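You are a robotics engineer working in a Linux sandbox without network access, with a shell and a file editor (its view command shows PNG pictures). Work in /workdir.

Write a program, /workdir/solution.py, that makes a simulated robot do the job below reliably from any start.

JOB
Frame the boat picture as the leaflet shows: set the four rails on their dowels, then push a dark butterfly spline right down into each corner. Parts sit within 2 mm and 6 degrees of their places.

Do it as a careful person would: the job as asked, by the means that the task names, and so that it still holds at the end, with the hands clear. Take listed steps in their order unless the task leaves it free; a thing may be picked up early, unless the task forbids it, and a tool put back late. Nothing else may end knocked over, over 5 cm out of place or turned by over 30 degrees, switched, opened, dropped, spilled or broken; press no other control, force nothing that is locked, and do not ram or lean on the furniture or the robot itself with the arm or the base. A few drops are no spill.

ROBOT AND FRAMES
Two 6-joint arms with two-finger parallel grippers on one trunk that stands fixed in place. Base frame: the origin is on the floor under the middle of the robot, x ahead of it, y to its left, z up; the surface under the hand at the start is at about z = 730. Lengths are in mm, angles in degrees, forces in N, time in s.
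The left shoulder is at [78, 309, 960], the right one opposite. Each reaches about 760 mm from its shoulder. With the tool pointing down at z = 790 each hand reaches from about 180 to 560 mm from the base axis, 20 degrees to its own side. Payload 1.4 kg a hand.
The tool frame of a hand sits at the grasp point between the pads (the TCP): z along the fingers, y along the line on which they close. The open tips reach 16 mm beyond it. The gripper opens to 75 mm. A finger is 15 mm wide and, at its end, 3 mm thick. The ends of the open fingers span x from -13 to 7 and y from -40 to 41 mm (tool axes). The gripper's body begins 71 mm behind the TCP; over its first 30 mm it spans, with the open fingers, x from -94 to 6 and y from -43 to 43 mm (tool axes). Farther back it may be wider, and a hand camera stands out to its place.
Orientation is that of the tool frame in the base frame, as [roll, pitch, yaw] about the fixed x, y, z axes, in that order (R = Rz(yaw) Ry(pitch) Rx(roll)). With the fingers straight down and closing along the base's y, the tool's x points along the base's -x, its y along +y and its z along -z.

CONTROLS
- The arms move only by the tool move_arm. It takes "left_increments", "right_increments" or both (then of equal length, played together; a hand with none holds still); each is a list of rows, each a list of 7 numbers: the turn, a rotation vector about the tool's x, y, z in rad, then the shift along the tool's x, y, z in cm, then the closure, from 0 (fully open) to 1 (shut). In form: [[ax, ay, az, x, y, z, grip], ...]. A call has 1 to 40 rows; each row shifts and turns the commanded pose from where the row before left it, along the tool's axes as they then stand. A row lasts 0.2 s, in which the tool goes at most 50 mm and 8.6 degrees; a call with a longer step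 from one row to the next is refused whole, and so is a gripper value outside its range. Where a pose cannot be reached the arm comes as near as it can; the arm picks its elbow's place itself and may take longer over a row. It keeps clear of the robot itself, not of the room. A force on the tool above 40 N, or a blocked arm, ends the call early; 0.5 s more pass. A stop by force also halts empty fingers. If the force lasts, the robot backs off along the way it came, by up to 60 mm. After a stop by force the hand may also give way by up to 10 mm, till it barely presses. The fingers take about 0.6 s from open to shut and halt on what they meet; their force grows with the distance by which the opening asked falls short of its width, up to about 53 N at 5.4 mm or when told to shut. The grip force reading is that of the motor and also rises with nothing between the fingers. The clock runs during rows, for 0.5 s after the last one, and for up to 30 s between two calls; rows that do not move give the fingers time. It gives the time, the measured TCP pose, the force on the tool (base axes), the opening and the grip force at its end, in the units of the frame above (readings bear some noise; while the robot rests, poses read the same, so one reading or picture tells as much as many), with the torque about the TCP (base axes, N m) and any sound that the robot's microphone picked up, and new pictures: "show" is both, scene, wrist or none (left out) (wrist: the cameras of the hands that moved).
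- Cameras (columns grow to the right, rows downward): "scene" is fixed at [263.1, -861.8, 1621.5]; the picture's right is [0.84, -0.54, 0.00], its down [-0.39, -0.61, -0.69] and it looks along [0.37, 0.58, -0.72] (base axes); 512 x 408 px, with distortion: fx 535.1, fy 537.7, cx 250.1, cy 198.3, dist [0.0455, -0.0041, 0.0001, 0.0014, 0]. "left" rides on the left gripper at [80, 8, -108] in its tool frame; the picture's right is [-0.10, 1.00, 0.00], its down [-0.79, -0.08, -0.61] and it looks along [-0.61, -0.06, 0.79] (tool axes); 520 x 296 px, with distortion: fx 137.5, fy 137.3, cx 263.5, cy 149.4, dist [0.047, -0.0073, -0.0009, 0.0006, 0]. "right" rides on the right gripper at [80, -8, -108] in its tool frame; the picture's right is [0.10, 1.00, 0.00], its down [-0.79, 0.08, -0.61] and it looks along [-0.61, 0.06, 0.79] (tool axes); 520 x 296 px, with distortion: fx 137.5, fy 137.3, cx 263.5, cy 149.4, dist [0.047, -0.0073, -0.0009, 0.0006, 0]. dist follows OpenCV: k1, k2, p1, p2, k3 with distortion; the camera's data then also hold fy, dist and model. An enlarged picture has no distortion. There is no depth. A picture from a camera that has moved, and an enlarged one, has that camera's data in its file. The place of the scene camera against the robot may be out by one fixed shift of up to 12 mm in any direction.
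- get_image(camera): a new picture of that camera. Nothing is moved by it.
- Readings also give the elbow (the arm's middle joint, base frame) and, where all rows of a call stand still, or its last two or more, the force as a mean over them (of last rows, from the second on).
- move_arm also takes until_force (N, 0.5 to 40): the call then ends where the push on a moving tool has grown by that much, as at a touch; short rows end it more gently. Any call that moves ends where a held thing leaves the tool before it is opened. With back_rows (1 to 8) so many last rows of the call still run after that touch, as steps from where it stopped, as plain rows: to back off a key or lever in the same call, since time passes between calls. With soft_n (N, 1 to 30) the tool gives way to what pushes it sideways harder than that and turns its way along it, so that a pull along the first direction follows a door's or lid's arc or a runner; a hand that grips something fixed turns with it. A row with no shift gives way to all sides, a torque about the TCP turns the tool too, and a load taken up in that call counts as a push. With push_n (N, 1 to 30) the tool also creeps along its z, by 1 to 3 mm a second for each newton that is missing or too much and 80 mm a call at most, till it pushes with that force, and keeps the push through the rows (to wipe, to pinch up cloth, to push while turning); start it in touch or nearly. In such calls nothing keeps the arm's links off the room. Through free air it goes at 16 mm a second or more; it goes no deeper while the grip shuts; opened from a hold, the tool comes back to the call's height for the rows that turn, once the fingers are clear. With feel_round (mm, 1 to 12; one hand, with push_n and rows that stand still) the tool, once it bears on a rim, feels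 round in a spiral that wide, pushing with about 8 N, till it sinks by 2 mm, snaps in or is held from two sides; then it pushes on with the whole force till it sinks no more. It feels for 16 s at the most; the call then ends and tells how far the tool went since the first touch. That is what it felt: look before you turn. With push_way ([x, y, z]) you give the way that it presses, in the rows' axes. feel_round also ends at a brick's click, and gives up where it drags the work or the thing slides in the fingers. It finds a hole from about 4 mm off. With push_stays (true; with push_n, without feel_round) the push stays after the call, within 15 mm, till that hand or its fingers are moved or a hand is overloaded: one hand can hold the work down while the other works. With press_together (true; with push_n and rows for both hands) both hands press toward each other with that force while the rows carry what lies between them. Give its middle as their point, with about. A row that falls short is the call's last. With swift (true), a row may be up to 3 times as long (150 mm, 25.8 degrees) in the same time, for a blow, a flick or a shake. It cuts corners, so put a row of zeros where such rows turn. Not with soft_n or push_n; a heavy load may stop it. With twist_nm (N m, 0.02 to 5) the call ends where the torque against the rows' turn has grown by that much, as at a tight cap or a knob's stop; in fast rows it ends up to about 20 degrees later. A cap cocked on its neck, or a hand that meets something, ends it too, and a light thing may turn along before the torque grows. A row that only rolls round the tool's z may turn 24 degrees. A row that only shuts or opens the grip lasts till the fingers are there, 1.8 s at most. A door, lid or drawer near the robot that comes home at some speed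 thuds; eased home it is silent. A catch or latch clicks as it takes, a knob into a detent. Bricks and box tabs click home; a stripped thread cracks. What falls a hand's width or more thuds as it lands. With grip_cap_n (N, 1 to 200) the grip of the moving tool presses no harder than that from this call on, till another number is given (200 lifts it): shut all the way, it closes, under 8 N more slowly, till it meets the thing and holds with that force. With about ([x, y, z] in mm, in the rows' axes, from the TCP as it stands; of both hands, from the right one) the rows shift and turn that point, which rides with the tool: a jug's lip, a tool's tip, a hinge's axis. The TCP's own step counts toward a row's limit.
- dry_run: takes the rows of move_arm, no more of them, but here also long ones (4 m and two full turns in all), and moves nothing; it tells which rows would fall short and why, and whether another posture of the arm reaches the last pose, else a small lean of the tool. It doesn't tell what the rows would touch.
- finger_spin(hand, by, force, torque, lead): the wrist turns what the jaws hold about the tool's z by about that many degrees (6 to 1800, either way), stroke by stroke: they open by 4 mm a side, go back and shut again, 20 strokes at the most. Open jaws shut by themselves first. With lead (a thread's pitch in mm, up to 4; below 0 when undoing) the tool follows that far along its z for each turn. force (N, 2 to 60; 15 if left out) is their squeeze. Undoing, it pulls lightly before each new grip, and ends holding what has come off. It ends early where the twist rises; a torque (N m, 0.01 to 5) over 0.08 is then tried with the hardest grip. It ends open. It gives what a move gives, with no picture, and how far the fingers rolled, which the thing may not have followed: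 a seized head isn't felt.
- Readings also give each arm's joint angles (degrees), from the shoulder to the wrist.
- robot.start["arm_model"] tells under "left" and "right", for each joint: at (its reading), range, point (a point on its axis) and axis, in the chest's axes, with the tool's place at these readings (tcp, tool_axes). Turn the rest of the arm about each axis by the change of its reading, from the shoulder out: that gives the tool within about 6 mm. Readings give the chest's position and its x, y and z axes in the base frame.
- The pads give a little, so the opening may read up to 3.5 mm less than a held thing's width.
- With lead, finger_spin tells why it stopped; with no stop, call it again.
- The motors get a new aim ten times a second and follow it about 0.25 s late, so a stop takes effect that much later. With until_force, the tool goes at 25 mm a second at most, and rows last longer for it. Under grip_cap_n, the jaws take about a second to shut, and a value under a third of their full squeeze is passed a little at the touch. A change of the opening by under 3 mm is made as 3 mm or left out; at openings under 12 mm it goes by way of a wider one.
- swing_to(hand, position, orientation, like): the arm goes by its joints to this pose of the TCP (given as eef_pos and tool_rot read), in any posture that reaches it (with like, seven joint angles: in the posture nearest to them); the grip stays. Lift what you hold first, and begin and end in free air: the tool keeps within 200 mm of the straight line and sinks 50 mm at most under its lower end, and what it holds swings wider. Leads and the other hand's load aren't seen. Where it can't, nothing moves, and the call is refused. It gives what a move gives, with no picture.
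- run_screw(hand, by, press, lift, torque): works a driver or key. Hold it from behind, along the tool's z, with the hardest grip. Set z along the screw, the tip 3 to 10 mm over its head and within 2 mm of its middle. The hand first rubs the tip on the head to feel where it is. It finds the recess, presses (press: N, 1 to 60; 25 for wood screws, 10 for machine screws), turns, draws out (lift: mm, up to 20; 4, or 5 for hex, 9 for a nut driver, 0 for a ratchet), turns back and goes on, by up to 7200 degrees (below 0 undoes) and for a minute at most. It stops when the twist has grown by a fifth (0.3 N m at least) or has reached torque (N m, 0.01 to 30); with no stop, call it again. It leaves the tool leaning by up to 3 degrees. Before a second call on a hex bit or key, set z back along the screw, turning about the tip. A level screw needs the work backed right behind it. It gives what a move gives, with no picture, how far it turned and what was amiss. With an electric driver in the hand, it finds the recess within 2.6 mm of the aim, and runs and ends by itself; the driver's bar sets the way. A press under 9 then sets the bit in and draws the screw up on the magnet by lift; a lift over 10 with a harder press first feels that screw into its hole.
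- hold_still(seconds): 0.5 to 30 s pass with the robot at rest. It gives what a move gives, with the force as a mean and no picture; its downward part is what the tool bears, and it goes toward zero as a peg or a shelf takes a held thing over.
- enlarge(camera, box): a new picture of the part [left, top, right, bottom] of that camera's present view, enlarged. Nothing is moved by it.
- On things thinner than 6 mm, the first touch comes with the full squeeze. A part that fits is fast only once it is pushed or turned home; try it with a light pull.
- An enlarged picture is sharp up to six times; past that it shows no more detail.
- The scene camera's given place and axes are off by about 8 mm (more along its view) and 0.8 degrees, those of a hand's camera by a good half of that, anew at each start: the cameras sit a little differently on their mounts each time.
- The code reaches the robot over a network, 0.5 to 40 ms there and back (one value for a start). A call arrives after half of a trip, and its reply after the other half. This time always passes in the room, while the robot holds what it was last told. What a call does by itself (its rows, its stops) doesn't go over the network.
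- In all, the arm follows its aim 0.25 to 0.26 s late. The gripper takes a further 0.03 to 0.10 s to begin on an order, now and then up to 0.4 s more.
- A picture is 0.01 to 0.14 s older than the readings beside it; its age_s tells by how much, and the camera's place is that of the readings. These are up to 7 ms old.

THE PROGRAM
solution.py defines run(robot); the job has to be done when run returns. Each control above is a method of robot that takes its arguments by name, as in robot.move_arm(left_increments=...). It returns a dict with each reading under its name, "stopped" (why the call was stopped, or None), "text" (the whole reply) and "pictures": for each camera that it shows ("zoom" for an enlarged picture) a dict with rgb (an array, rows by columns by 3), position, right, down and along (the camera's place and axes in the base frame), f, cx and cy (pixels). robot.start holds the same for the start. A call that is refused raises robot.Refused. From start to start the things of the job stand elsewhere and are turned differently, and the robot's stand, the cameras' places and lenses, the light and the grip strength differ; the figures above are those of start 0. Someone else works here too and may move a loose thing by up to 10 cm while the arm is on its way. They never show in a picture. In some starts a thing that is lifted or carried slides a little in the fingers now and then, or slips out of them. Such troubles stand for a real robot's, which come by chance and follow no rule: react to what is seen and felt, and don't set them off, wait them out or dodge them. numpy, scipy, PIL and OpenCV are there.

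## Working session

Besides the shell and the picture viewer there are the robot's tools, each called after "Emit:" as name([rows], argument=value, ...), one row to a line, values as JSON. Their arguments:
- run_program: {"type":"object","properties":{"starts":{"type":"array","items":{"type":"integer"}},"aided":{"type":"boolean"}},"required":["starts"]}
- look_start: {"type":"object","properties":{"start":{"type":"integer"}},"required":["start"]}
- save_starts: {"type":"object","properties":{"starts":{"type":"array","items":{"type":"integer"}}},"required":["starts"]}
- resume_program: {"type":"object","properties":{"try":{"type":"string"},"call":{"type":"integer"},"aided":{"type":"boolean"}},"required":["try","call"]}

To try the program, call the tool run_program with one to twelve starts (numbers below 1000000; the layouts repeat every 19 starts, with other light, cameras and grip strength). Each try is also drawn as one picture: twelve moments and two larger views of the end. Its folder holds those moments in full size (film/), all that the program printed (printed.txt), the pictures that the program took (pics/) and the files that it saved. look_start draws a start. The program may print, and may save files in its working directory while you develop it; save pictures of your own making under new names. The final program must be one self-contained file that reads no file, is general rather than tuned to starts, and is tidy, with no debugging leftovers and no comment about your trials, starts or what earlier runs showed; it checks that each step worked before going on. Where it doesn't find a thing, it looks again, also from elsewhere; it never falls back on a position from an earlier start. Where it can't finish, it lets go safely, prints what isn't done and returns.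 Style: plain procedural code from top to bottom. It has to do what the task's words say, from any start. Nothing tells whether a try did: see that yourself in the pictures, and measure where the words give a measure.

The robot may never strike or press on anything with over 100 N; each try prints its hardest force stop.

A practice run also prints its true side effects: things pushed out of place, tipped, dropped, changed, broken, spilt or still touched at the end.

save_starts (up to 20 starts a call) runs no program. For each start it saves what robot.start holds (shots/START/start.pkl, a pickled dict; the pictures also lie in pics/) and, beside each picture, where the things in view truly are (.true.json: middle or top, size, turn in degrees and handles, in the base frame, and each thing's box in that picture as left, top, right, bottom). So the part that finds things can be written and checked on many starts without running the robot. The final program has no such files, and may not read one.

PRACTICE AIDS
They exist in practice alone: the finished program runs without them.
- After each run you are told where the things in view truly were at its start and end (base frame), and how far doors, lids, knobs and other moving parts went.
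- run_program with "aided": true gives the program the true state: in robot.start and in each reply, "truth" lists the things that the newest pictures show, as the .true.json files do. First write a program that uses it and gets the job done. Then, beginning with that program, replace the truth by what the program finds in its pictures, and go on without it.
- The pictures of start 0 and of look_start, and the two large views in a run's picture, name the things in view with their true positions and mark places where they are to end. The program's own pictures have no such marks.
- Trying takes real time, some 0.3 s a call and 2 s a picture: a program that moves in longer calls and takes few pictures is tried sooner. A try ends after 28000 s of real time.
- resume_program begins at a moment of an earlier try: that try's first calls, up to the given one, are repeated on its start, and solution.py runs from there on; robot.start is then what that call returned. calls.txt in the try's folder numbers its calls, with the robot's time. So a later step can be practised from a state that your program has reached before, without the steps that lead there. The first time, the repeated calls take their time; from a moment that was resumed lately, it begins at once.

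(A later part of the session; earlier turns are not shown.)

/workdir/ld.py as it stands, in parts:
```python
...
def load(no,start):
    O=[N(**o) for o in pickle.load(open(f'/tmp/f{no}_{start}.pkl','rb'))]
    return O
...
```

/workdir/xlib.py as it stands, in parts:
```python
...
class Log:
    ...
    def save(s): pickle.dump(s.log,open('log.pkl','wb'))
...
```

Emit:
run_program(starts=[124,125,126,127,128,129,130,131,132,133,134,135])

```text
start 124: the program ran to its end; ended at 896 s after 749 calls; force stops 0; side effects: none; picture: runs/027_start124/film.png
truly, at the start (base frame, mm): boat picture middle [533.0, 29.0, 744.0], turned 154.0 degrees; long rail middle [669.0, 407.0, 746.0], turned 51.0 degrees; short rail middle [554.0, 322.0, 746.0], turned -86.0 degrees; butterfly spline middle [460.0, 413.0, 751.0], turned 161.0 degrees; butterfly spline middle [472.0, 286.0, 751.0], turned -36.0 degrees; long rail middle [655.0, -287.0, 746.0], turned -70.0 degrees; short rail middle [547.0, -247.0, 746.0], turned 93.0 degrees; butterfly spline middle [412.0, -140.0, 741.0], turned 84.0 degrees; butterfly spline middle [472.0, -277.0, 751.0], turned -5.0 degrees; right rail board middle [542.0, -257.0, 734.0], turned -90.0 degrees; left rail board middle [548.0, 332.0, 734.0], turned -89.0 degrees
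truly, at the end (base frame, mm): boat picture middle [373.0, 10.0, 744.0], turned -178.0 degrees; long rail middle [369.0, 88.0, 751.0], turned -178.0 degrees; short rail middle [468.0, 15.0, 751.0], turned 92.0 degrees; butterfly spline middle [276.0, 81.0, 756.0], turned 47.0 degrees; butterfly spline middle [462.0, 88.0, 756.0], turned -42.0 degrees; long rail middle [376.0, -66.0, 751.0], turned 3.0 degrees; short rail middle [276.0, 7.0, 751.0], turned -88.0 degrees; butterfly spline middle [469.0, -59.0, 756.0], turned 48.0 degrees; butterfly spline middle [282.0, -67.0, 756.0], turned -42.0 degrees; left rail board middle [548.0, 332.0, 734.0], turned -89.0 degrees; right rail board middle [542.0, -257.0, 734.0], turned -90.0 degrees
The picture is framed.

start 125: the program ran to its end; ended at 896 s after 743 calls; force stops 0; side effects: none; picture: runs/027_start125/film.png
truly, at the start (base frame, mm): boat picture middle [630.0, 65.0, 744.0], turned 17.0 degrees; long rail middle [668.0, 417.0, 745.0], turned -64.0 degrees; short rail middle [535.0, 384.0, 746.0], turned -96.0 degrees; butterfly spline middle [464.0, 464.0, 751.0], turned 63.0 degrees; butterfly spline middle [445.0, 296.0, 751.0], turned 15.0 degrees; long rail middle [615.0, -239.0, 746.0], turned 77.0 degrees; short rail middle [531.0, -260.0, 746.0], turned 71.0 degrees; butterfly spline middle [416.0, -68.0, 741.0], turned -111.0 degrees; butterfly spline middle [464.0, -226.0, 751.0], turned -18.0 degrees; left rail board middle [531.0, 394.0, 734.0], turned -99.0 degrees; right rail board middle [537.0, -222.0, 734.0], turned -103.0 degrees
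truly, at the end (base frame, mm): boat picture middle [395.0, 42.0, 744.0], turned 56.0 degrees; long rail middle [330.0, 85.0, 751.0], turned -124.0 degrees; short rail middle [449.0, 121.0, 751.0], turned 146.0 degrees; butterfly spline middle [386.0, 160.0, 756.0], turned 11.0 degrees; butterfly spline middle [509.0, 77.0, 756.0], turned 101.0 degrees; long rail middle [459.0, -2.0, 751.0], turned 56.0 degrees; short rail middle [341.0, -38.0, 751.0], turned -34.0 degrees; butterfly spline middle [404.0, -77.0, 756.0], turned 11.0 degrees; butterfly spline middle [281.0, 6.0, 756.0], turned -79.0 degrees; left rail board middle [531.0, 394.0, 734.0], turned -99.0 degrees; right rail board middle [536.0, -224.0, 734.0], turned -102.0 degrees
The picture is framed.

start 126: the program ran to its end; ended at 1060 s after 854 calls; force stops 0; side effects: none; picture: runs/027_start126/film.png
truly, at the start (base frame, mm): boat picture middle [612.0, -2.0, 744.0], turned -161.0 degrees; long rail middle [656.0, 335.0, 746.0], turned -90.0 degrees; short rail middle [581.0, 325.0, 746.0], turned -87.0 degrees; butterfly spline middle [511.0, 411.0, 751.0], turned -176.0 degrees; butterfly spline middle [467.0, 297.0, 751.0], turned 81.0 degrees; long rail middle [656.0, -278.0, 746.0], turned 89.0 degrees; short rail middle [575.0, -237.0, 746.0], turned 101.0 degrees; butterfly spline middle [382.0, -104.0, 742.0], turned 34.0 degrees; butterfly spline middle [410.0, -297.0, 742.0], turned -13.0 degrees; left rail board middle [576.0, 335.0, 734.0], turned -90.0 degrees
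truly, at the end (base frame, mm): boat picture middle [376.0, -7.0, 744.0], turned 171.0 degrees; long rail middle [389.0, 69.0, 751.0], turned 171.0 degrees; short rail middle [281.0, 8.0, 751.0], turned -99.0 degrees; butterfly spline middle [297.0, 81.0, 756.0], turned -146.0 degrees; butterfly spline middle [481.0, 51.0, 756.0], turned -55.0 degrees; long rail middle [364.0, -83.0, 751.0], turned -9.0 degrees; short rail middle [471.0, -23.0, 751.0], turned 80.0 degrees; butterfly spline middle [456.0, -95.0, 756.0], turned 35.0 degrees; butterfly spline middle [272.0, -66.0, 756.0], turned -55.0 degrees; left rail board middle [576.0, 335.0, 734.0], turned -90.0 degrees; right rail board middle [575.0, -277.0, 734.0], turned -90.0 degrees
The picture is framed.

start 127: the program ran to its end; ended at 909 s after 780 calls; force stops 0; side effects: none; picture: runs/027_start127/film.png
truly, at the start (base frame, mm): boat picture middle [563.0, 27.0, 744.0], turned 10.0 degrees; long rail middle [663.0, 367.0, 745.0], turned -23.0 degrees; short rail middle [538.0, 322.0, 746.0], turned -76.0 degrees; butterfly spline middle [428.0, 327.0, 751.0], turned -164.0 degrees; butterfly spline middle [455.0, 194.0, 751.0], turned -49.0 degrees; long rail middle [617.0, -268.0, 746.0], turned 77.0 degrees; short rail middle [546.0, -241.0, 746.0], turned 80.0 degrees; butterfly spline middle [460.0, -133.0, 751.0], turned 9.0 degrees; butterfly spline middle [466.0, -254.0, 751.0], turned -18.0 degrees; right rail board middle [539.0, -250.0, 734.0], turned -103.0 degrees; left rail board middle [532.0, 331.0, 734.0], turned -79.0 degrees
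truly, at the end (base frame, mm): boat picture middle [378.0, 25.0, 744.0], turned 6.0 degrees; long rail middle [370.0, 102.0, 751.0], turned -174.0 degrees; short rail middle [473.0, 35.0, 751.0], turned 95.0 degrees; butterfly spline middle [278.0, 90.0, 756.0], turned -129.0 degrees; butterfly spline middle [463.0, 108.0, 756.0], turned -39.0 degrees; long rail middle [385.0, -51.0, 751.0], turned 6.0 degrees; short rail middle [282.0, 15.0, 751.0], turned -84.0 degrees; butterfly spline middle [292.0, -58.0, 756.0], turned 141.0 degrees; butterfly spline middle [477.0, -39.0, 756.0], turned -129.0 degrees; left rail board middle [532.0, 331.0, 734.0], turned -79.0 degrees; right rail board middle [539.0, -250.0, 734.0], turned -103.0 degrees
The picture is framed.

start 128: the program ran to its end; ended at 905 s after 729 calls; force stops 0; side effects: none; picture: runs/027_start128/film.png
truly, at the start (base frame, mm): boat picture middle [623.0, 67.0, 744.0], turned -163.0 degrees; long rail middle [659.0, 377.0, 746.0], turned -82.0 degrees; short rail middle [549.0, 347.0, 746.0], turned -93.0 degrees; butterfly spline middle [477.0, 337.0, 751.0], turned 140.0 degrees; butterfly spline middle [446.0, 250.0, 751.0], turned -98.0 degrees; long rail middle [625.0, -296.0, 746.0], turned 119.0 degrees; short rail middle [525.0, -248.0, 746.0], turned 93.0 degrees; butterfly spline middle [427.0, -180.0, 751.0], turned 97.0 degrees; butterfly spline middle [450.0, -278.0, 751.0], turned -5.0 degrees; left rail board middle [545.0, 358.0, 734.0], turned -96.0 degrees; right rail board middle [520.0, -258.0, 734.0], turned -90.0 degrees
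truly, at the end (base frame, mm): boat picture middle [381.0, 13.0, 744.0], turned -94.0 degrees; long rail middle [304.0, 18.0, 751.0], turned -94.0 degrees; short rail middle [387.0, 109.0, 751.0], turned 176.0 degrees; butterfly spline middle [313.0, 111.0, 756.0], turned 41.0 degrees; butterfly spline middle [461.0, 100.0, 756.0], turned -49.0 degrees; long rail middle [458.0, 8.0, 751.0], turned 86.0 degrees; short rail middle [375.0, -83.0, 751.0], turned -4.0 degrees; butterfly spline middle [301.0, -75.0, 756.0], turned 133.0 degrees; butterfly spline middle [449.0, -84.0, 756.0], turned 42.0 degrees; left rail board middle [545.0, 358.0, 734.0], turned -96.0 degrees; right rail board middle [513.0, -266.0, 734.0], turned -91.0 degrees
The picture is framed.

start 129: the program ran to its end; ended at 850 s after 684 calls; force stops 0; side effects: none; picture: runs/027_start129/film.png
truly, at the start (base frame, mm): boat picture middle [634.0, -48.0, 744.0], turned 35.0 degrees; long rail middle [641.0, 323.0, 746.0], turned -69.0 degrees; short rail middle [575.0, 287.0, 746.0], turned -66.0 degrees; butterfly spline middle [467.0, 367.0, 751.0], turned -121.0 degrees; butterfly spline middle [477.0, 227.0, 751.0], turned 51.0 degrees; long rail middle [642.0, -378.0, 746.0], turned 81.0 degrees; short rail middle [570.0, -356.0, 746.0], turned 84.0 degrees; butterfly spline middle [417.0, -200.0, 742.0], turned 175.0 degrees; butterfly spline middle [345.0, -322.0, 742.0], turned -104.0 degrees; right rail board middle [563.0, -365.0, 734.0], turned -99.0 degrees; left rail board middle [566.0, 294.0, 734.0], turned -69.0 degrees
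truly, at the end (base frame, mm): boat picture middle [390.0, 31.0, 744.0], turned 102.0 degrees; long rail middle [465.0, 47.0, 751.0], turned 101.0 degrees; short rail middle [370.0, 125.0, 751.0], turned -169.0 degrees; butterfly spline middle [444.0, 137.0, 756.0], turned -32.0 degrees; butterfly spline middle [298.0, 107.0, 756.0], turned 59.0 degrees; long rail middle [314.0, 15.0, 751.0], turned -78.0 degrees; short rail middle [408.0, -63.0, 751.0], turned 12.0 degrees; butterfly spline middle [336.0, -75.0, 756.0], turned 146.0 degrees; butterfly spline middle [481.0, -45.0, 756.0], turned -124.0 degrees; right rail board middle [562.0, -365.0, 734.0], turned -99.0 degrees; left rail board middle [565.0, 297.0, 734.0], turned -70.0 degrees
The picture is framed.

start 130: the program ran to its end; ended at 1047 s after 889 calls; force stops 0; side effects: none; picture: runs/027_start130/film.png
truly, at the start (base frame, mm): boat picture middle [625.0, 35.0, 744.0], turned -16.0 degrees; long rail middle [648.0, 341.0, 746.0], turned 76.0 degrees; short rail middle [587.0, 305.0, 746.0], turned -96.0 degrees; butterfly spline middle [451.0, 399.0, 741.0], turned -88.0 degrees; butterfly spline middle [483.0, 241.0, 751.0], turned 77.0 degrees; long rail middle [678.0, -290.0, 746.0], turned 90.0 degrees; short rail middle [554.0, -227.0, 746.0], turned -19.0 degrees; butterfly spline middle [372.0, -156.0, 742.0], turned 86.0 degrees; butterfly spline middle [528.0, -310.0, 751.0], turned -5.0 degrees; left rail board middle [583.0, 315.0, 734.0], turned -99.0 degrees
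truly, at the end (base frame, mm): boat picture middle [381.0, 24.0, 744.0], turned 7.0 degrees; long rail middle [372.0, 101.0, 751.0], turned -173.0 degrees; short rail middle [477.0, 36.0, 751.0], turned 97.0 degrees; butterfly spline middle [280.0, 87.0, 756.0], turned -127.0 degrees; butterfly spline middle [465.0, 108.0, 756.0], turned 142.0 degrees; long rail middle [391.0, -52.0, 751.0], turned 7.0 degrees; short rail middle [286.0, 13.0, 751.0], turned -83.0 degrees; butterfly spline middle [298.0, -61.0, 756.0], turned 142.0 degrees; butterfly spline middle [483.0, -38.0, 756.0], turned -128.0 degrees; left rail board middle [583.0, 315.0, 734.0], turned -99.0 degrees; right rail board middle [598.0, -290.0, 734.0], turned -90.0 degrees
The picture is framed.

start 131: the program ran to its end; ended at 922 s after 789 calls; force stops 0; side effects: none; picture: runs/027_start131/film.png
truly, at the start (base frame, mm): boat picture middle [552.0, 92.0, 744.0], turned -150.0 degrees; long rail middle [628.0, 429.0, 746.0], turned -77.0 degrees; short rail middle [557.0, 402.0, 746.0], turned -74.0 degrees; butterfly spline middle [477.0, 414.0, 751.0], turned -67.0 degrees; butterfly spline middle [418.0, 248.0, 742.0], turned -178.0 degrees; long rail middle [625.0, -188.0, 746.0], turned 91.0 degrees; short rail middle [552.0, -238.0, 746.0], turned -77.0 degrees; butterfly spline middle [435.0, -176.0, 751.0], turned 26.0 degrees; butterfly spline middle [475.0, -211.0, 751.0], turned -4.0 degrees; right rail board middle [545.0, -190.0, 734.0], turned -89.0 degrees
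truly, at the end (base frame, mm): boat picture middle [369.0, 36.0, 744.0], turned -175.0 degrees; long rail middle [362.0, 113.0, 751.0], turned -175.0 degrees; short rail middle [465.0, 45.0, 751.0], turned 95.0 degrees; butterfly spline middle [455.0, 118.0, 756.0], turned -40.0 degrees; butterfly spline middle [270.0, 101.0, 756.0], turned -129.0 degrees; long rail middle [376.0, -41.0, 751.0], turned 6.0 degrees; short rail middle [273.0, 27.0, 751.0], turned -85.0 degrees; butterfly spline middle [283.0, -47.0, 756.0], turned 140.0 degrees; butterfly spline middle [469.0, -28.0, 756.0], turned -130.0 degrees; left rail board middle [550.0, 411.0, 734.0], turned -77.0 degrees; right rail board middle [545.0, -190.0, 734.0], turned -89.0 degrees
The picture is framed.

start 132: the program ran to its end; ended at 978 s after 792 calls; force stops 0; side effects: none; picture: runs/027_start132/film.png
truly, at the start (base frame, mm): boat picture middle [693.0, -18.0, 744.0], turned -88.0 degrees; long rail middle [677.0, 291.0, 746.0], turned -87.0 degrees; short rail middle [567.0, 291.0, 746.0], turned -100.0 degrees; butterfly spline middle [434.0, 299.0, 742.0], turned -65.0 degrees; butterfly spline middle [485.0, 142.0, 742.0], turned 34.0 degrees; long rail middle [654.0, -383.0, 746.0], turned -118.0 degrees; short rail middle [592.0, -309.0, 746.0], turned 80.0 degrees; butterfly spline middle [498.0, -226.0, 751.0], turned -119.0 degrees; butterfly spline middle [512.0, -322.0, 751.0], turned -18.0 degrees; right rail board middle [585.0, -318.0, 734.0], turned -103.0 degrees; left rail board middle [597.0, 286.0, 734.0], turned -87.0 degrees
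truly, at the end (base frame, mm): boat picture middle [382.0, 37.0, 744.0], turned -84.0 degrees; long rail middle [458.0, 45.0, 751.0], turned 96.0 degrees; short rail middle [372.0, 132.0, 751.0], turned -174.0 degrees; butterfly spline middle [446.0, 137.0, 756.0], turned 141.0 degrees; long rail middle [305.0, 28.0, 751.0], turned -84.0 degrees; short rail middle [391.0, -59.0, 751.0], turned 6.0 degrees; butterfly spline middle [317.0, -64.0, 756.0], turned -39.0 degrees; butterfly spline middle [465.0, -47.0, 756.0], turned -130.0 degrees; right rail board middle [585.0, -318.0, 734.0], turned -103.0 degrees; left rail board middle [597.0, 286.0, 734.0], turned -87.0 degrees
The picture is framed.

start 133: the program ran to its end; ended at 865 s after 729 calls; force stops 0; side effects: none; picture: runs/027_start133/film.png
truly, at the start (base frame, mm): boat picture middle [614.0, -62.0, 744.0], turned -165.0 degrees; long rail middle [628.0, 230.0, 746.0], turned -90.0 degrees; short rail middle [553.0, 220.0, 746.0], turned -87.0 degrees; butterfly spline middle [478.0, 250.0, 751.0], turned -80.0 degrees; butterfly spline middle [366.0, 134.0, 742.0], turned 4.0 degrees; long rail middle [614.0, -413.0, 746.0], turned 98.0 degrees; short rail middle [541.0, -347.0, 746.0], turned 82.0 degrees; butterfly spline middle [455.0, -240.0, 751.0], turned 49.0 degrees; butterfly spline middle [458.0, -346.0, 751.0], turned -131.0 degrees; right rail board middle [534.0, -356.0, 734.0], turned -101.0 degrees; left rail board middle [548.0, 230.0, 734.0], turned -90.0 degrees
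truly, at the end (base frame, mm): boat picture middle [376.0, -20.0, 744.0], turned 173.0 degrees; long rail middle [385.0, 56.0, 751.0], turned 173.0 degrees; short rail middle [281.0, -9.0, 751.0], turned -97.0 degrees; butterfly spline middle [292.0, 64.0, 756.0], turned -142.0 degrees; butterfly spline middle [477.0, 42.0, 756.0], turned 129.0 degrees; long rail middle [367.0, -97.0, 751.0], turned -6.0 degrees; short rail middle [472.0, -31.0, 751.0], turned 84.0 degrees; butterfly spline middle [275.0, -83.0, 756.0], turned 129.0 degrees; butterfly spline middle [460.0, -104.0, 756.0], turned -142.0 degrees; right rail board middle [534.0, -356.0, 734.0], turned -101.0 degrees; left rail board middle [548.0, 230.0, 734.0], turned -90.0 degrees
The picture is framed.

start 134: the program ran to its end; ended at 921 s after 819 calls; force stops 0; side effects: none; picture: runs/027_start134/film.png
truly, at the start (base frame, mm): boat picture middle [552.0, 42.0, 744.0], turned 86.0 degrees; long rail middle [665.0, 442.0, 744.0], turned -59.0 degrees; short rail middle [538.0, 368.0, 746.0], turned -86.0 degrees; butterfly spline middle [463.0, 397.0, 751.0], turned -79.0 degrees; butterfly spline middle [415.0, 333.0, 751.0], turned 113.0 degrees; long rail middle [661.0, -296.0, 744.0], turned 103.0 degrees; short rail middle [518.0, -257.0, 746.0], turned -92.0 degrees; butterfly spline middle [440.0, -154.0, 751.0], turned 65.0 degrees; butterfly spline middle [447.0, -318.0, 751.0], turned -171.0 degrees; left rail board middle [533.0, 378.0, 734.0], turned -89.0 degrees; right rail board middle [530.0, -264.0, 734.0], turned -89.0 degrees
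truly, at the end (base frame, mm): boat picture middle [385.0, 29.0, 744.0], turned 94.0 degrees; long rail middle [462.0, 34.0, 751.0], turned 94.0 degrees; short rail middle [379.0, 125.0, 751.0], turned -177.0 degrees; butterfly spline middle [453.0, 126.0, 756.0], turned -41.0 degrees; butterfly spline middle [305.0, 118.0, 756.0], turned 48.0 degrees; long rail middle [308.0, 25.0, 751.0], turned -87.0 degrees; short rail middle [391.0, -66.0, 751.0], turned 4.0 degrees; butterfly spline middle [465.0, -58.0, 756.0], turned 48.0 degrees; butterfly spline middle [317.0, -68.0, 756.0], turned -41.0 degrees; left rail board middle [533.0, 378.0, 734.0], turned -89.0 degrees; right rail board middle [530.0, -264.0, 734.0], turned -89.0 degrees
The picture is framed.

start 135: the program ran to its end; ended at 947 s after 786 calls; force stops 0; side effects: none; picture: runs/027_start135/film.png
truly, at the start (base frame, mm): boat picture middle [714.0, 91.0, 744.0], turned -84.0 degrees; long rail middle [694.0, 408.0, 745.0], turned 75.0 degrees; short rail middle [569.0, 378.0, 746.0], turned -95.0 degrees; butterfly spline middle [499.0, 419.0, 751.0], turned -88.0 degrees; butterfly spline middle [482.0, 302.0, 751.0], turned -62.0 degrees; long rail middle [646.0, -264.0, 746.0], turned -64.0 degrees; short rail middle [548.0, -194.0, 746.0], turned -88.0 degrees; butterfly spline middle [463.0, -168.0, 751.0], turned -51.0 degrees; butterfly spline middle [465.0, -217.0, 751.0], turned -75.0 degrees; left rail board middle [566.0, 389.0, 734.0], turned -98.0 degrees; right rail board middle [560.0, -217.0, 734.0], turned -93.0 degrees
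truly, at the end (base frame, mm): boat picture middle [379.0, 40.0, 744.0], turned -85.0 degrees; long rail middle [456.0, 46.0, 751.0], turned 95.0 degrees; short rail middle [372.0, 135.0, 751.0], turned -176.0 degrees; butterfly spline middle [446.0, 138.0, 756.0], turned -40.0 degrees; butterfly spline middle [298.0, 127.0, 756.0], turned -131.0 degrees; long rail middle [303.0, 34.0, 751.0], turned -85.0 degrees; short rail middle [387.0, -56.0, 751.0], turned 4.0 degrees; butterfly spline middle [313.0, -59.0, 756.0], turned -40.0 degrees; butterfly spline middle [461.0, -47.0, 756.0], turned -131.0 degrees; left rail board middle [566.0, 389.0, 734.0], turned -98.0 degrees; right rail board middle [560.0, -217.0, 734.0], turned -93.0 degrees
The picture is framed.
```

View /workdir/runs/027_start132/film.png

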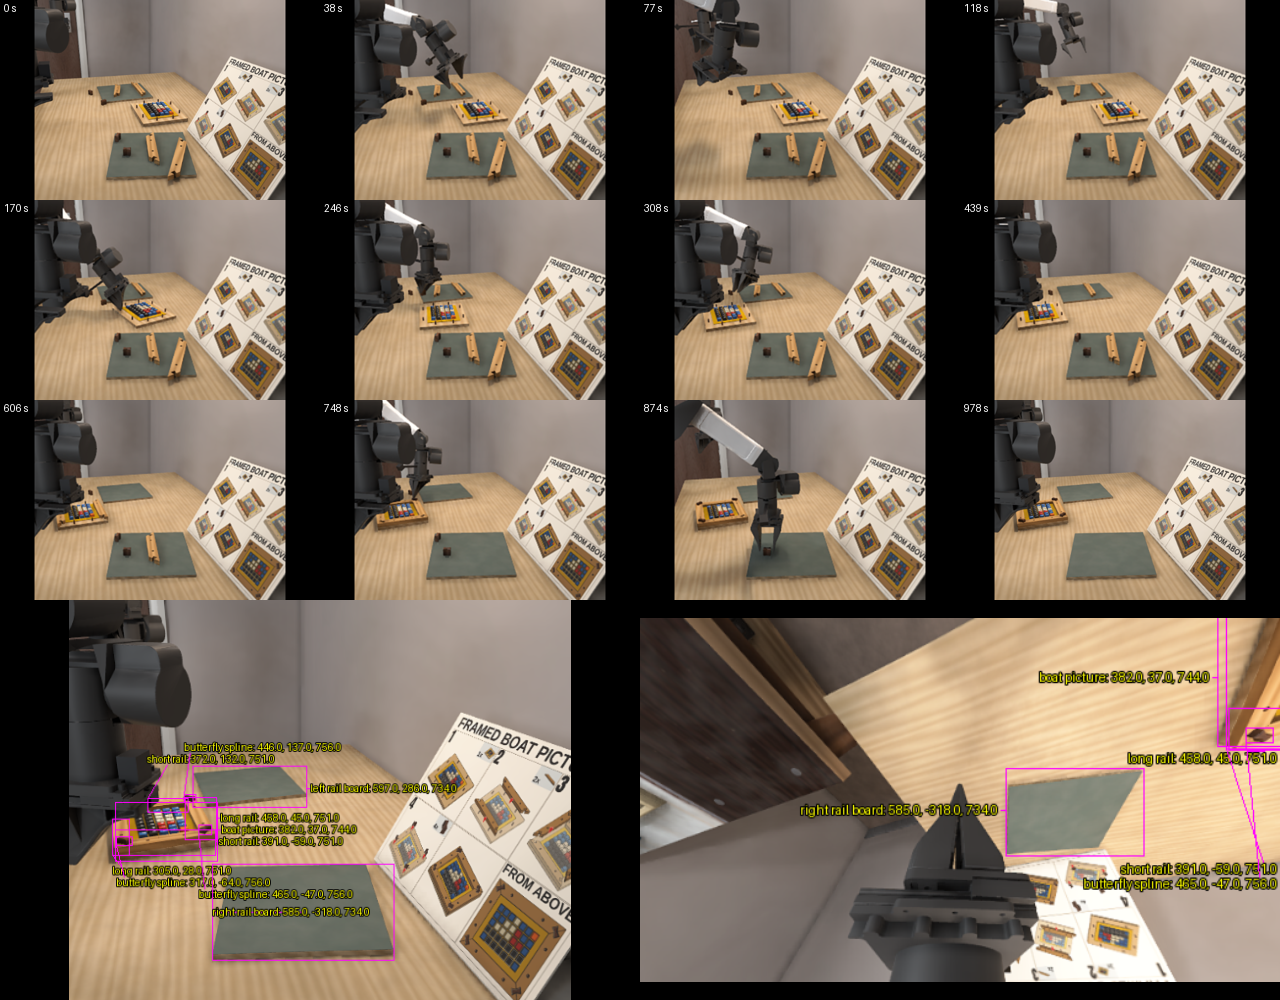

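```bash
cd /workdir; ls runs/027_start132/pics | wc -l; ls runs/027_start132/pics | tail -30 | tr '\n' ' '; tail -30 runs/027_start132/calls.txt | tr '\n' ';'
```

```text
586
814_zoom.json 814_zoom.png 816_zoom.json 816_zoom.png 817_zoom.json 817_zoom.png 818_zoom.json 818_zoom.png 820_zoom.json 820_zoom.png 821_zoom.json 821_zoom.png 823_zoom.json 823_zoom.png 824_zoom.json 824_zoom.png 825_zoom.json 825_zoom.png 828_zoom.json 828_zoom.png 841_zoom.json 841_zoom.png 842_zoom.json 842_zoom.png 843_zoom.json 843_zoom.png 845_zoom.json 845_zoom.png 846_zoom.json 846_zoom.png 763 946.9 s enlarge;764 946.9 s enlarge;765 949.7 s move_arm;766 949.7 s enlarge;767 949.8 s enlarge;768 951.8 s move_arm;769 951.8 s enlarge;770 951.9 s enlarge;771 951.9 s enlarge;772 953.3 s move_arm;773 956.2 s move_arm;774 956.2 s enlarge;775 957.6 s move_arm;776 958.6 s move_arm;777 959.7 s move_arm;778 960.6 s move_arm;779 961.9 s move_arm;780 963.2 s move_arm;781 964.5 s move_arm;782 965.9 s move_arm;783 967.2 s move_arm;784 969.3 s move_arm;785 972.2 s move_arm;786 972.2 s enlarge;787 972.3 s enlarge;788 972.4 s enlarge;789 974.6 s move_arm;790 974.6 s enlarge;791 974.7 s enlarge;792 978.1 s move_arm;
```

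```bash
cd /workdir; python - <<'E'
import glob, json, numpy as np
from PIL import Image, ImageDraw
fs=sorted(glob.glob('runs/027_start132/pics/*_zoom.png'))[-24:]
S=Image.new('RGB',(6*260,4*160))
for i,f in enumerate(fs):
    im=Image.open(f).convert('RGB').resize((260,148)); j=json.load(open(f[:-4]+'.json'))
    p=np.array(j['position']); 
    S.paste(im,(i%6*260,i//6*160)); ImageDraw.Draw(S).text((i%6*260,i//6*160+148),f.split('/')[-1][:3]+' '+str(p.round()))
S.save('v/a.png')
E
```

```text
(no output)
```

View /workdir/v/a.png

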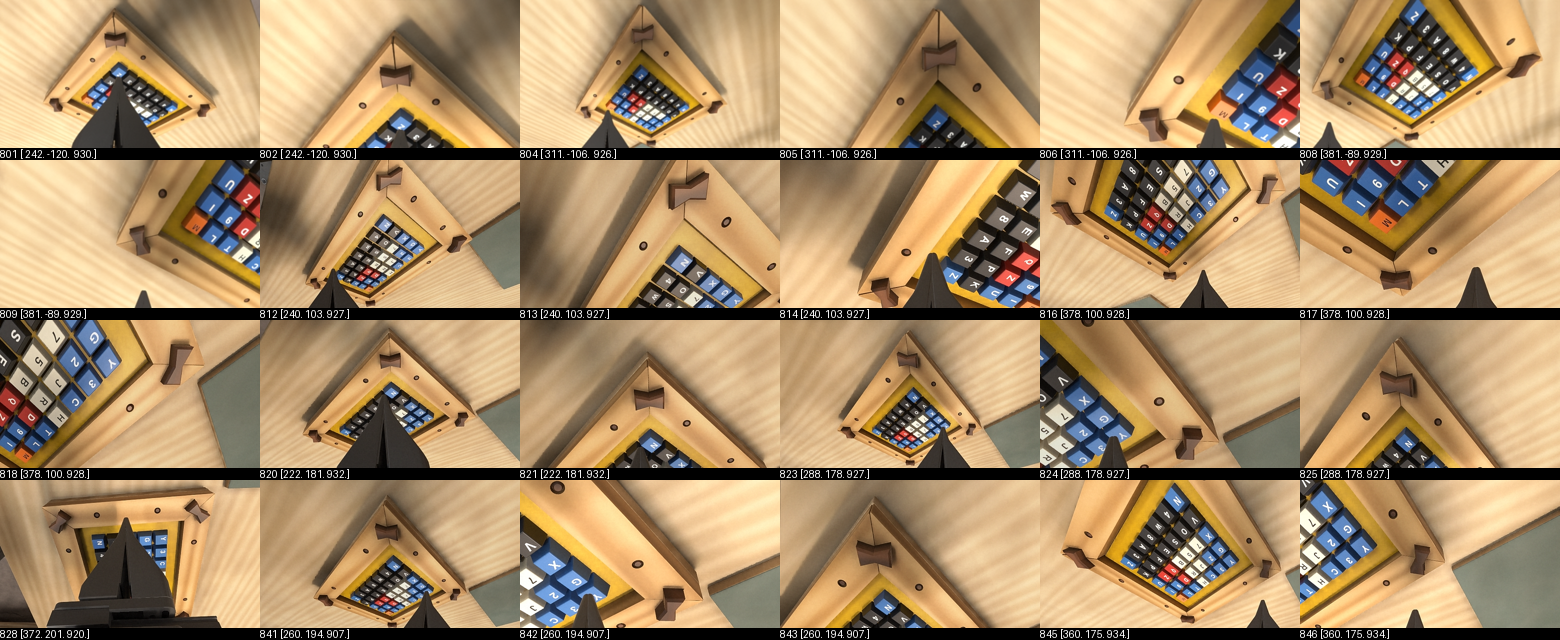

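Emit:
run_program(starts=[136,137,138,139,140,141,142,143,144,145,146,147])

```text
start 136: the program ran to its end; ended at 1910 s after 1262 calls; force stops 0; side effects: none; picture: runs/028_start136/film.png
truly, at the start (base frame, mm): boat picture middle [535.0, 149.0, 744.0], turned -101.0 degrees; long rail middle [659.0, 471.0, 744.0], turned -131.0 degrees; short rail middle [512.0, 447.0, 746.0], turned 77.0 degrees; butterfly spline middle [454.0, 484.0, 751.0], turned -85.0 degrees; butterfly spline middle [414.0, 396.0, 751.0], turned -91.0 degrees; long rail middle [618.0, -203.0, 746.0], turned 75.0 degrees; short rail middle [548.0, -174.0, 746.0], turned 78.0 degrees; butterfly spline middle [409.0, -4.0, 742.0], turned -44.0 degrees; butterfly spline middle [468.0, -183.0, 751.0], turned -20.0 degrees; right rail board middle [541.0, -182.0, 734.0], turned -105.0 degrees; left rail board middle [522.0, 457.0, 734.0], turned -95.0 degrees
truly, at the end (base frame, mm): boat picture middle [393.0, 50.0, 744.0], turned -129.0 degrees; long rail middle [333.0, 99.0, 751.0], turned -130.0 degrees; short rail middle [453.0, 125.0, 751.0], turned 140.0 degrees; butterfly spline middle [503.0, 558.0, 751.0], turned -78.0 degrees; butterfly spline middle [395.0, 169.0, 756.0], turned -173.0 degrees; long rail middle [452.0, 2.0, 751.0], turned 51.0 degrees; short rail middle [332.0, -24.0, 751.0], turned -39.0 degrees; butterfly spline middle [391.0, -69.0, 756.0], turned 5.0 degrees; butterfly spline middle [276.0, 25.0, 756.0], turned -84.0 degrees; left rail board middle [522.0, 457.0, 734.0], turned -95.0 degrees; right rail board middle [541.0, -182.0, 734.0], turned -105.0 degrees
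Not in place: 1 spline(s).

start 137: the program ran to its end; ended at 992 s after 834 calls; force stops 0; side effects: none; picture: runs/028_start137/film.png
truly, at the start (base frame, mm): boat picture middle [611.0, 88.0, 744.0], turned 10.0 degrees; long rail middle [628.0, 380.0, 746.0], turned -90.0 degrees; short rail middle [519.0, 384.0, 746.0], turned -93.0 degrees; butterfly spline middle [478.0, 400.0, 751.0], turned -80.0 degrees; butterfly spline middle [382.0, 316.0, 742.0], turned -53.0 degrees; long rail middle [625.0, -233.0, 746.0], turned 95.0 degrees; short rail middle [550.0, -230.0, 746.0], turned 98.0 degrees; butterfly spline middle [355.0, -117.0, 742.0], turned -74.0 degrees; butterfly spline middle [477.0, -265.0, 751.0], turned 0.0 degrees; left rail board middle [548.0, 380.0, 734.0], turned -90.0 degrees; right rail board middle [546.0, -240.0, 734.0], turned -85.0 degrees
truly, at the end (base frame, mm): boat picture middle [382.0, 30.0, 744.0], turned 94.0 degrees; long rail middle [459.0, 36.0, 751.0], turned 94.0 degrees; short rail middle [375.0, 126.0, 751.0], turned -176.0 degrees; butterfly spline middle [449.0, 128.0, 756.0], turned -40.0 degrees; butterfly spline middle [301.0, 118.0, 756.0], turned -130.0 degrees; long rail middle [305.0, 24.0, 751.0], turned -86.0 degrees; short rail middle [389.0, -66.0, 751.0], turned 5.0 degrees; butterfly spline middle [315.0, -69.0, 756.0], turned -41.0 degrees; butterfly spline middle [462.0, -57.0, 756.0], turned 49.0 degrees; left rail board middle [548.0, 380.0, 734.0], turned -90.0 degrees; right rail board middle [546.0, -240.0, 734.0], turned -85.0 degrees
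A short rail slipped out of the left hand.
The picture is framed.

start 138: the program ran to its end; ended at 841 s after 759 calls; force stops 0; side effects: none; picture: runs/028_start138/film.png
truly, at the start (base frame, mm): boat picture middle [516.0, 19.0, 744.0], turned -90.0 degrees; long rail middle [646.0, 333.0, 746.0], turned 59.0 degrees; short rail middle [488.0, 391.0, 746.0], turned -173.0 degrees; butterfly spline middle [437.0, 295.0, 751.0], turned -23.0 degrees; butterfly spline middle [416.0, 203.0, 751.0], turned 46.0 degrees; long rail middle [604.0, -277.0, 746.0], turned 90.0 degrees; short rail middle [529.0, -267.0, 746.0], turned 93.0 degrees; butterfly spline middle [424.0, -181.0, 751.0], turned 69.0 degrees; butterfly spline middle [454.0, -297.0, 751.0], turned -5.0 degrees; left rail board middle [523.0, 297.0, 734.0], turned -96.0 degrees; right rail board middle [524.0, -277.0, 734.0], turned -90.0 degrees
truly, at the end (base frame, mm): boat picture middle [385.0, -24.0, 744.0], turned -103.0 degrees; long rail middle [310.0, -7.0, 751.0], turned -103.0 degrees; short rail middle [406.0, 69.0, 751.0], turned 167.0 degrees; butterfly spline middle [333.0, 83.0, 756.0], turned -148.0 degrees; butterfly spline middle [478.0, 49.0, 756.0], turned 122.0 degrees; long rail middle [460.0, -41.0, 751.0], turned 77.0 degrees; short rail middle [364.0, -118.0, 751.0], turned -13.0 degrees; butterfly spline middle [292.0, -99.0, 756.0], turned 122.0 degrees; butterfly spline middle [437.0, -131.0, 756.0], turned -148.0 degrees; left rail board middle [523.0, 297.0, 734.0], turned -96.0 degrees; right rail board middle [524.0, -277.0, 734.0], turned -90.0 degrees
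The picture is framed.

start 139: the program ran to its end; ended at 1359 s after 1298 calls; force stops 0; side effects: none; picture: runs/028_start139/film.png
truly, at the start (base frame, mm): boat picture middle [579.0, 69.0, 744.0], turned 80.0 degrees; long rail middle [597.0, 433.0, 746.0], turned -1.0 degrees; short rail middle [493.0, 290.0, 746.0], turned -33.0 degrees; butterfly spline middle [463.0, 388.0, 751.0], turned -79.0 degrees; butterfly spline middle [388.0, 238.0, 742.0], turned -92.0 degrees; long rail middle [629.0, -258.0, 746.0], turned 78.0 degrees; short rail middle [544.0, -257.0, 746.0], turned 77.0 degrees; butterfly spline middle [457.0, -143.0, 751.0], turned -170.0 degrees; butterfly spline middle [464.0, -266.0, 751.0], turned -21.0 degrees; left rail board middle [534.0, 370.0, 734.0], turned -89.0 degrees; right rail board middle [537.0, -265.0, 734.0], turned -106.0 degrees
truly, at the end (base frame, mm): boat picture middle [370.0, 44.0, 744.0], turned 95.0 degrees; long rail middle [447.0, 50.0, 751.0], turned 95.0 degrees; short rail middle [361.0, 139.0, 751.0], turned -175.0 degrees; butterfly spline middle [435.0, 142.0, 756.0], turned -40.0 degrees; butterfly spline middle [288.0, 130.0, 756.0], turned -130.0 degrees; long rail middle [293.0, 36.0, 751.0], turned -84.0 degrees; short rail middle [379.0, -52.0, 751.0], turned 5.0 degrees; butterfly spline middle [305.0, -56.0, 756.0], turned -39.0 degrees; butterfly spline middle [452.0, -43.0, 756.0], turned -129.0 degrees; left rail board middle [534.0, 370.0, 734.0], turned -89.0 degrees; right rail board middle [537.0, -265.0, 734.0], turned -106.0 degrees
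A long rail slipped out of the right hand.
A short rail slipped out of the right hand.
The picture is framed.

start 140: the program ran to its end; ended at 954 s after 785 calls; force stops 0; side effects: none; picture: runs/028_start140/film.png
truly, at the start (base frame, mm): boat picture middle [501.0, 116.0, 744.0], turned -165.0 degrees; long rail middle [604.0, 444.0, 746.0], turned 82.0 degrees; short rail middle [534.0, 393.0, 746.0], turned -77.0 degrees; butterfly spline middle [455.0, 410.0, 751.0], turned -70.0 degrees; butterfly spline middle [455.0, 315.0, 751.0], turned -141.0 degrees; long rail middle [628.0, -190.0, 746.0], turned 90.0 degrees; short rail middle [558.0, -202.0, 746.0], turned -82.0 degrees; butterfly spline middle [409.0, -91.0, 736.0], turned -93.0 degrees; butterfly spline middle [479.0, -185.0, 751.0], turned 179.0 degrees; left rail board middle [528.0, 402.0, 734.0], turned -80.0 degrees; right rail board middle [548.0, -190.0, 734.0], turned -90.0 degrees
truly, at the end (base frame, mm): boat picture middle [384.0, 44.0, 744.0], turned -175.0 degrees; long rail middle [378.0, 121.0, 751.0], turned -176.0 degrees; short rail middle [480.0, 51.0, 751.0], turned 94.0 degrees; butterfly spline middle [471.0, 125.0, 756.0], turned -40.0 degrees; butterfly spline middle [285.0, 111.0, 756.0], turned -128.0 degrees; long rail middle [391.0, -33.0, 751.0], turned 5.0 degrees; short rail middle [288.0, 36.0, 751.0], turned -85.0 degrees; butterfly spline middle [483.0, -23.0, 756.0], turned -130.0 degrees; butterfly spline middle [298.0, -37.0, 756.0], turned -39.0 degrees; left rail board middle [528.0, 402.0, 734.0], turned -80.0 degrees; right rail board middle [546.0, -190.0, 734.0], turned -90.0 degrees
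The picture is framed.

start 141: the program ran to its end; ended at 963 s after 925 calls; force stops 0; side effects: none; picture: runs/028_start141/film.png
truly, at the start (base frame, mm): boat picture middle [622.0, 4.0, 744.0], turned -38.0 degrees; long rail middle [615.0, 299.0, 746.0], turned -103.0 degrees; short rail middle [532.0, 329.0, 746.0], turned 89.0 degrees; butterfly spline middle [473.0, 353.0, 751.0], turned -93.0 degrees; butterfly spline middle [423.0, 255.0, 751.0], turned 4.0 degrees; long rail middle [602.0, -362.0, 746.0], turned 60.0 degrees; short rail middle [512.0, -288.0, 746.0], turned 90.0 degrees; butterfly spline middle [425.0, -251.0, 751.0], turned -146.0 degrees; butterfly spline middle [431.0, -351.0, 751.0], turned -111.0 degrees; right rail board middle [507.0, -298.0, 734.0], turned -93.0 degrees; left rail board middle [537.0, 317.0, 734.0], turned -103.0 degrees
truly, at the end (base frame, mm): boat picture middle [390.0, 42.0, 744.0], turned -79.0 degrees; long rail middle [465.0, 57.0, 751.0], turned 101.0 degrees; short rail middle [371.0, 137.0, 751.0], turned -169.0 degrees; butterfly spline middle [445.0, 148.0, 756.0], turned -34.0 degrees; butterfly spline middle [299.0, 120.0, 756.0], turned 57.0 degrees; long rail middle [314.0, 27.0, 751.0], turned -79.0 degrees; short rail middle [408.0, -52.0, 751.0], turned 11.0 degrees; butterfly spline middle [335.0, -64.0, 756.0], turned -34.0 degrees; butterfly spline middle [480.0, -34.0, 756.0], turned -124.0 degrees; right rail board middle [507.0, -298.0, 734.0], turned -93.0 degrees; left rail board middle [537.0, 317.0, 734.0], turned -103.0 degrees
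The picture is framed.

start 142: the program ran to its end; ended at 907 s after 793 calls; force stops 0; side effects: none; picture: runs/028_start142/film.png
truly, at the start (base frame, mm): boat picture middle [610.0, 62.0, 744.0], turned -5.0 degrees; long rail middle [620.0, 342.0, 746.0], turned -84.0 degrees; short rail middle [547.0, 325.0, 746.0], turned -81.0 degrees; butterfly spline middle [473.0, 328.0, 751.0], turned -26.0 degrees; butterfly spline middle [412.0, 205.0, 736.0], turned -92.0 degrees; long rail middle [611.0, -310.0, 746.0], turned -79.0 degrees; short rail middle [506.0, -314.0, 746.0], turned 98.0 degrees; butterfly spline middle [429.0, -146.0, 751.0], turned -142.0 degrees; butterfly spline middle [445.0, -300.0, 751.0], turned -21.0 degrees; left rail board middle [541.0, 334.0, 734.0], turned -84.0 degrees; right rail board middle [521.0, -263.0, 734.0], turned -92.0 degrees
truly, at the end (base frame, mm): boat picture middle [387.0, 19.0, 744.0], turned 6.0 degrees; long rail middle [379.0, 96.0, 751.0], turned -174.0 degrees; short rail middle [482.0, 29.0, 751.0], turned 96.0 degrees; butterfly spline middle [286.0, 83.0, 756.0], turned -130.0 degrees; butterfly spline middle [472.0, 102.0, 756.0], turned -39.0 degrees; long rail middle [394.0, -58.0, 751.0], turned 6.0 degrees; short rail middle [291.0, 10.0, 751.0], turned -84.0 degrees; butterfly spline middle [301.0, -64.0, 756.0], turned 141.0 degrees; butterfly spline middle [487.0, -45.0, 756.0], turned -130.0 degrees; left rail board middle [541.0, 334.0, 734.0], turned -84.0 degrees; right rail board middle [521.0, -263.0, 734.0], turned -92.0 degrees
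The picture is framed.

start 143: the program ran to its end; ended at 926 s after 809 calls; force stops 0; side effects: none; picture: runs/028_start143/film.png
truly, at the start (base frame, mm): boat picture middle [533.0, 29.0, 744.0], turned 154.0 degrees; long rail middle [669.0, 407.0, 746.0], turned 51.0 degrees; short rail middle [554.0, 322.0, 746.0], turned -86.0 degrees; butterfly spline middle [460.0, 413.0, 751.0], turned 161.0 degrees; butterfly spline middle [472.0, 286.0, 751.0], turned -36.0 degrees; long rail middle [655.0, -287.0, 746.0], turned -70.0 degrees; short rail middle [547.0, -247.0, 746.0], turned 93.0 degrees; butterfly spline middle [412.0, -140.0, 741.0], turned 84.0 degrees; butterfly spline middle [472.0, -277.0, 751.0], turned -5.0 degrees; left rail board middle [548.0, 332.0, 734.0], turned -89.0 degrees; right rail board middle [542.0, -257.0, 734.0], turned -90.0 degrees
truly, at the end (base frame, mm): boat picture middle [369.0, 24.0, 744.0], turned -172.0 degrees; long rail middle [359.0, 100.0, 751.0], turned -173.0 degrees; short rail middle [464.0, 37.0, 751.0], turned 97.0 degrees; butterfly spline middle [267.0, 85.0, 756.0], turned 53.0 degrees; butterfly spline middle [452.0, 110.0, 756.0], turned -37.0 degrees; long rail middle [379.0, -52.0, 751.0], turned 8.0 degrees; short rail middle [274.0, 12.0, 751.0], turned -82.0 degrees; butterfly spline middle [471.0, -36.0, 756.0], turned 52.0 degrees; butterfly spline middle [286.0, -62.0, 756.0], turned -38.0 degrees; left rail board middle [548.0, 332.0, 734.0], turned -89.0 degrees; right rail board middle [542.0, -257.0, 734.0], turned -90.0 degrees
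The picture is framed.

start 144: the program ran to its end; ended at 953 s after 834 calls; force stops 0; side effects: none; picture: runs/028_start144/film.png
truly, at the start (base frame, mm): boat picture middle [630.0, 65.0, 744.0], turned 17.0 degrees; long rail middle [668.0, 417.0, 745.0], turned -64.0 degrees; short rail middle [535.0, 384.0, 746.0], turned -96.0 degrees; butterfly spline middle [464.0, 464.0, 751.0], turned 63.0 degrees; butterfly spline middle [445.0, 296.0, 751.0], turned 15.0 degrees; long rail middle [615.0, -239.0, 746.0], turned 77.0 degrees; short rail middle [531.0, -260.0, 746.0], turned 71.0 degrees; butterfly spline middle [416.0, -68.0, 741.0], turned -111.0 degrees; butterfly spline middle [464.0, -226.0, 751.0], turned -18.0 degrees; left rail board middle [531.0, 394.0, 734.0], turned -99.0 degrees; right rail board middle [537.0, -222.0, 734.0], turned -103.0 degrees
truly, at the end (base frame, mm): boat picture middle [376.0, 29.0, 744.0], turned 68.0 degrees; long rail middle [304.0, 58.0, 751.0], turned -112.0 degrees; short rail middle [412.0, 119.0, 751.0], turned 158.0 degrees; butterfly spline middle [341.0, 143.0, 756.0], turned 23.0 degrees; butterfly spline middle [479.0, 88.0, 756.0], turned 112.0 degrees; long rail middle [447.0, 0.0, 751.0], turned 69.0 degrees; short rail middle [341.0, -60.0, 751.0], turned -22.0 degrees; butterfly spline middle [411.0, -85.0, 756.0], turned 23.0 degrees; butterfly spline middle [273.0, -30.0, 756.0], turned -67.0 degrees; left rail board middle [531.0, 394.0, 734.0], turned -99.0 degrees; right rail board middle [537.0, -222.0, 734.0], turned -102.0 degrees
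The picture is framed.

start 145: the program ran to its end; ended at 1064 s after 851 calls; force stops 0; side effects: none; picture: runs/028_start145/film.png
truly, at the start (base frame, mm): boat picture middle [612.0, -2.0, 744.0], turned -161.0 degrees; long rail middle [656.0, 335.0, 746.0], turned -90.0 degrees; short rail middle [581.0, 325.0, 746.0], turned -87.0 degrees; butterfly spline middle [511.0, 411.0, 751.0], turned -176.0 degrees; butterfly spline middle [467.0, 297.0, 751.0], turned 81.0 degrees; long rail middle [656.0, -278.0, 746.0], turned 89.0 degrees; short rail middle [575.0, -237.0, 746.0], turned 101.0 degrees; butterfly spline middle [382.0, -104.0, 742.0], turned 34.0 degrees; butterfly spline middle [410.0, -297.0, 742.0], turned -13.0 degrees; left rail board middle [576.0, 335.0, 734.0], turned -90.0 degrees; right rail board middle [576.0, -277.0, 734.0], turned -91.0 degrees
truly, at the end (base frame, mm): boat picture middle [377.0, -7.0, 744.0], turned 171.0 degrees; long rail middle [389.0, 70.0, 751.0], turned 171.0 degrees; short rail middle [282.0, 7.0, 751.0], turned -99.0 degrees; butterfly spline middle [296.0, 80.0, 756.0], turned -143.0 degrees; butterfly spline middle [481.0, 52.0, 756.0], turned -53.0 degrees; long rail middle [366.0, -83.0, 751.0], turned -8.0 degrees; short rail middle [472.0, -21.0, 751.0], turned 82.0 degrees; butterfly spline middle [459.0, -94.0, 756.0], turned 37.0 degrees; butterfly spline middle [274.0, -67.0, 756.0], turned -53.0 degrees; left rail board middle [576.0, 335.0, 734.0], turned -90.0 degrees; right rail board middle [575.0, -278.0, 734.0], turned -90.0 degrees
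The picture is framed.

start 146: the program ran to its end; ended at 905 s after 774 calls; force stops 0; side effects: none; picture: runs/028_start146/film.png
truly, at the start (base frame, mm): boat picture middle [563.0, 27.0, 744.0], turned 10.0 degrees; long rail middle [663.0, 367.0, 745.0], turned -23.0 degrees; short rail middle [538.0, 322.0, 746.0], turned -76.0 degrees; butterfly spline middle [428.0, 327.0, 751.0], turned -164.0 degrees; butterfly spline middle [455.0, 194.0, 751.0], turned -49.0 degrees; long rail middle [617.0, -268.0, 746.0], turned 77.0 degrees; short rail middle [546.0, -241.0, 746.0], turned 80.0 degrees; butterfly spline middle [460.0, -133.0, 751.0], turned 9.0 degrees; butterfly spline middle [466.0, -254.0, 751.0], turned -18.0 degrees; left rail board middle [532.0, 331.0, 734.0], turned -79.0 degrees; right rail board middle [539.0, -250.0, 734.0], turned -103.0 degrees
truly, at the end (base frame, mm): boat picture middle [382.0, 26.0, 744.0], turned 7.0 degrees; long rail middle [372.0, 102.0, 751.0], turned -173.0 degrees; short rail middle [477.0, 37.0, 751.0], turned 98.0 degrees; butterfly spline middle [280.0, 87.0, 756.0], turned -129.0 degrees; butterfly spline middle [465.0, 111.0, 756.0], turned -38.0 degrees; long rail middle [392.0, -51.0, 751.0], turned 7.0 degrees; short rail middle [287.0, 13.0, 751.0], turned -83.0 degrees; butterfly spline middle [299.0, -59.0, 756.0], turned 145.0 degrees; butterfly spline middle [484.0, -37.0, 756.0], turned 52.0 degrees; left rail board middle [532.0, 331.0, 734.0], turned -79.0 degrees; right rail board middle [539.0, -250.0, 734.0], turned -103.0 degrees
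The picture is framed.

start 147: the program ran to its end; ended at 882 s after 707 calls; force stops 0; side effects: none; picture: runs/028_start147/film.png
truly, at the start (base frame, mm): boat picture middle [623.0, 67.0, 744.0], turned -163.0 degrees; long rail middle [659.0, 377.0, 746.0], turned -82.0 degrees; short rail middle [549.0, 347.0, 746.0], turned -93.0 degrees; butterfly spline middle [477.0, 337.0, 751.0], turned 140.0 degrees; butterfly spline middle [446.0, 250.0, 751.0], turned -98.0 degrees; long rail middle [625.0, -296.0, 746.0], turned 119.0 degrees; short rail middle [525.0, -248.0, 746.0], turned 93.0 degrees; butterfly spline middle [427.0, -180.0, 751.0], turned 97.0 degrees; butterfly spline middle [450.0, -278.0, 751.0], turned -5.0 degrees; left rail board middle [545.0, 358.0, 734.0], turned -96.0 degrees; right rail board middle [520.0, -258.0, 734.0], turned -90.0 degrees
truly, at the end (base frame, mm): boat picture middle [376.0, 22.0, 744.0], turned -88.0 degrees; long rail middle [452.0, 25.0, 751.0], turned 92.0 degrees; short rail middle [372.0, 118.0, 751.0], turned -178.0 degrees; butterfly spline middle [446.0, 118.0, 756.0], turned 137.0 degrees; butterfly spline middle [298.0, 113.0, 756.0], turned -133.0 degrees; long rail middle [299.0, 19.0, 751.0], turned -88.0 degrees; short rail middle [379.0, -74.0, 751.0], turned 3.0 degrees; butterfly spline middle [304.0, -74.0, 756.0], turned 138.0 degrees; butterfly spline middle [453.0, -67.0, 756.0], turned -133.0 degrees; left rail board middle [544.0, 358.0, 734.0], turned -96.0 degrees; right rail board middle [520.0, -258.0, 734.0], turned -90.0 degrees
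A long rail slipped out of the left hand.
The picture is framed.
```

```bash
cd /workdir; cat > w1.py <<'E'
import glob, json, sys, numpy as np
from PIL import Image, ImageDraw
d=sys.argv[1]
fs=sorted(glob.glob(d+'/pics/*_zoom.json'),key=lambda f:int(f.split('/')[-1].split('_')[0]))
P=[np.array([454,484,751.]),np.array([503,558,751.])]
out=[]
for f in fs:
    j=json.load(open(f)); R=np.array([j['right'],j['down'],j['along']]); c=(np.mean(P,0)-j['position'])@R.T
    if c[2]<20: continue
    px=[((p-j['position'])@R.T) for p in P]; px=[q[:2]/q[2]*j.get('f',j.get('fx'))+(j['cx'],j['cy']) for q in px]
    im=Image.open(f[:-5]+'.png')
    if all(0<q[0]<im.size[0] and 0<q[1]<im.size[1] for q in px): out.append((f,px))
print(len(out),[f.split('/')[-1][:4] for f,_ in out])
out=out[:15]+out[-5:]
S=Image.new('RGB',(5*300,4*185))
for i,(f,px) in enumerate(out):
    im=Image.open(f[:-5]+'.png').convert('RGB'); D=ImageDraw.Draw(im)
    for q,col in zip(px,('cyan','red')): D.ellipse([q[0]-22,q[1]-22,q[0]+22,q[1]+22],outline=col,width=2)
    S.paste(im.resize((300,171)),(i%5*300,i//5*185)); ImageDraw.Draw(S).text((i%5*300,i//5*185+172),f.split('/')[-1][:4])
S.save('v/a.png')
E
python w1.py runs/028_start136; grep -n "535" src/*.py; grep -ln "535" ver/*.py | head -3
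```

```text
38 ['051_', '058_', '094_', '097_', '099_', '252_', '281_', '644_', '656_', '658_', '740_', '993_', '995_', '1010', '1018', '1027', '1029', '1031', '1034', '1036', '1038', '1055', '1058', '1102', '1106', '1113', '1123', '1125', '1201', '1219', '1221', '1277', '1292', '1294', '1315', '1317', '1322', '1325']
src/f_find.py:172:                and (on_picture or (local[:2] > np.add(KEY_BLOCK, 4)).any()) and abs(blob.point[1]) < 535
ver/010.py
ver/011.py
ver/012.py
```

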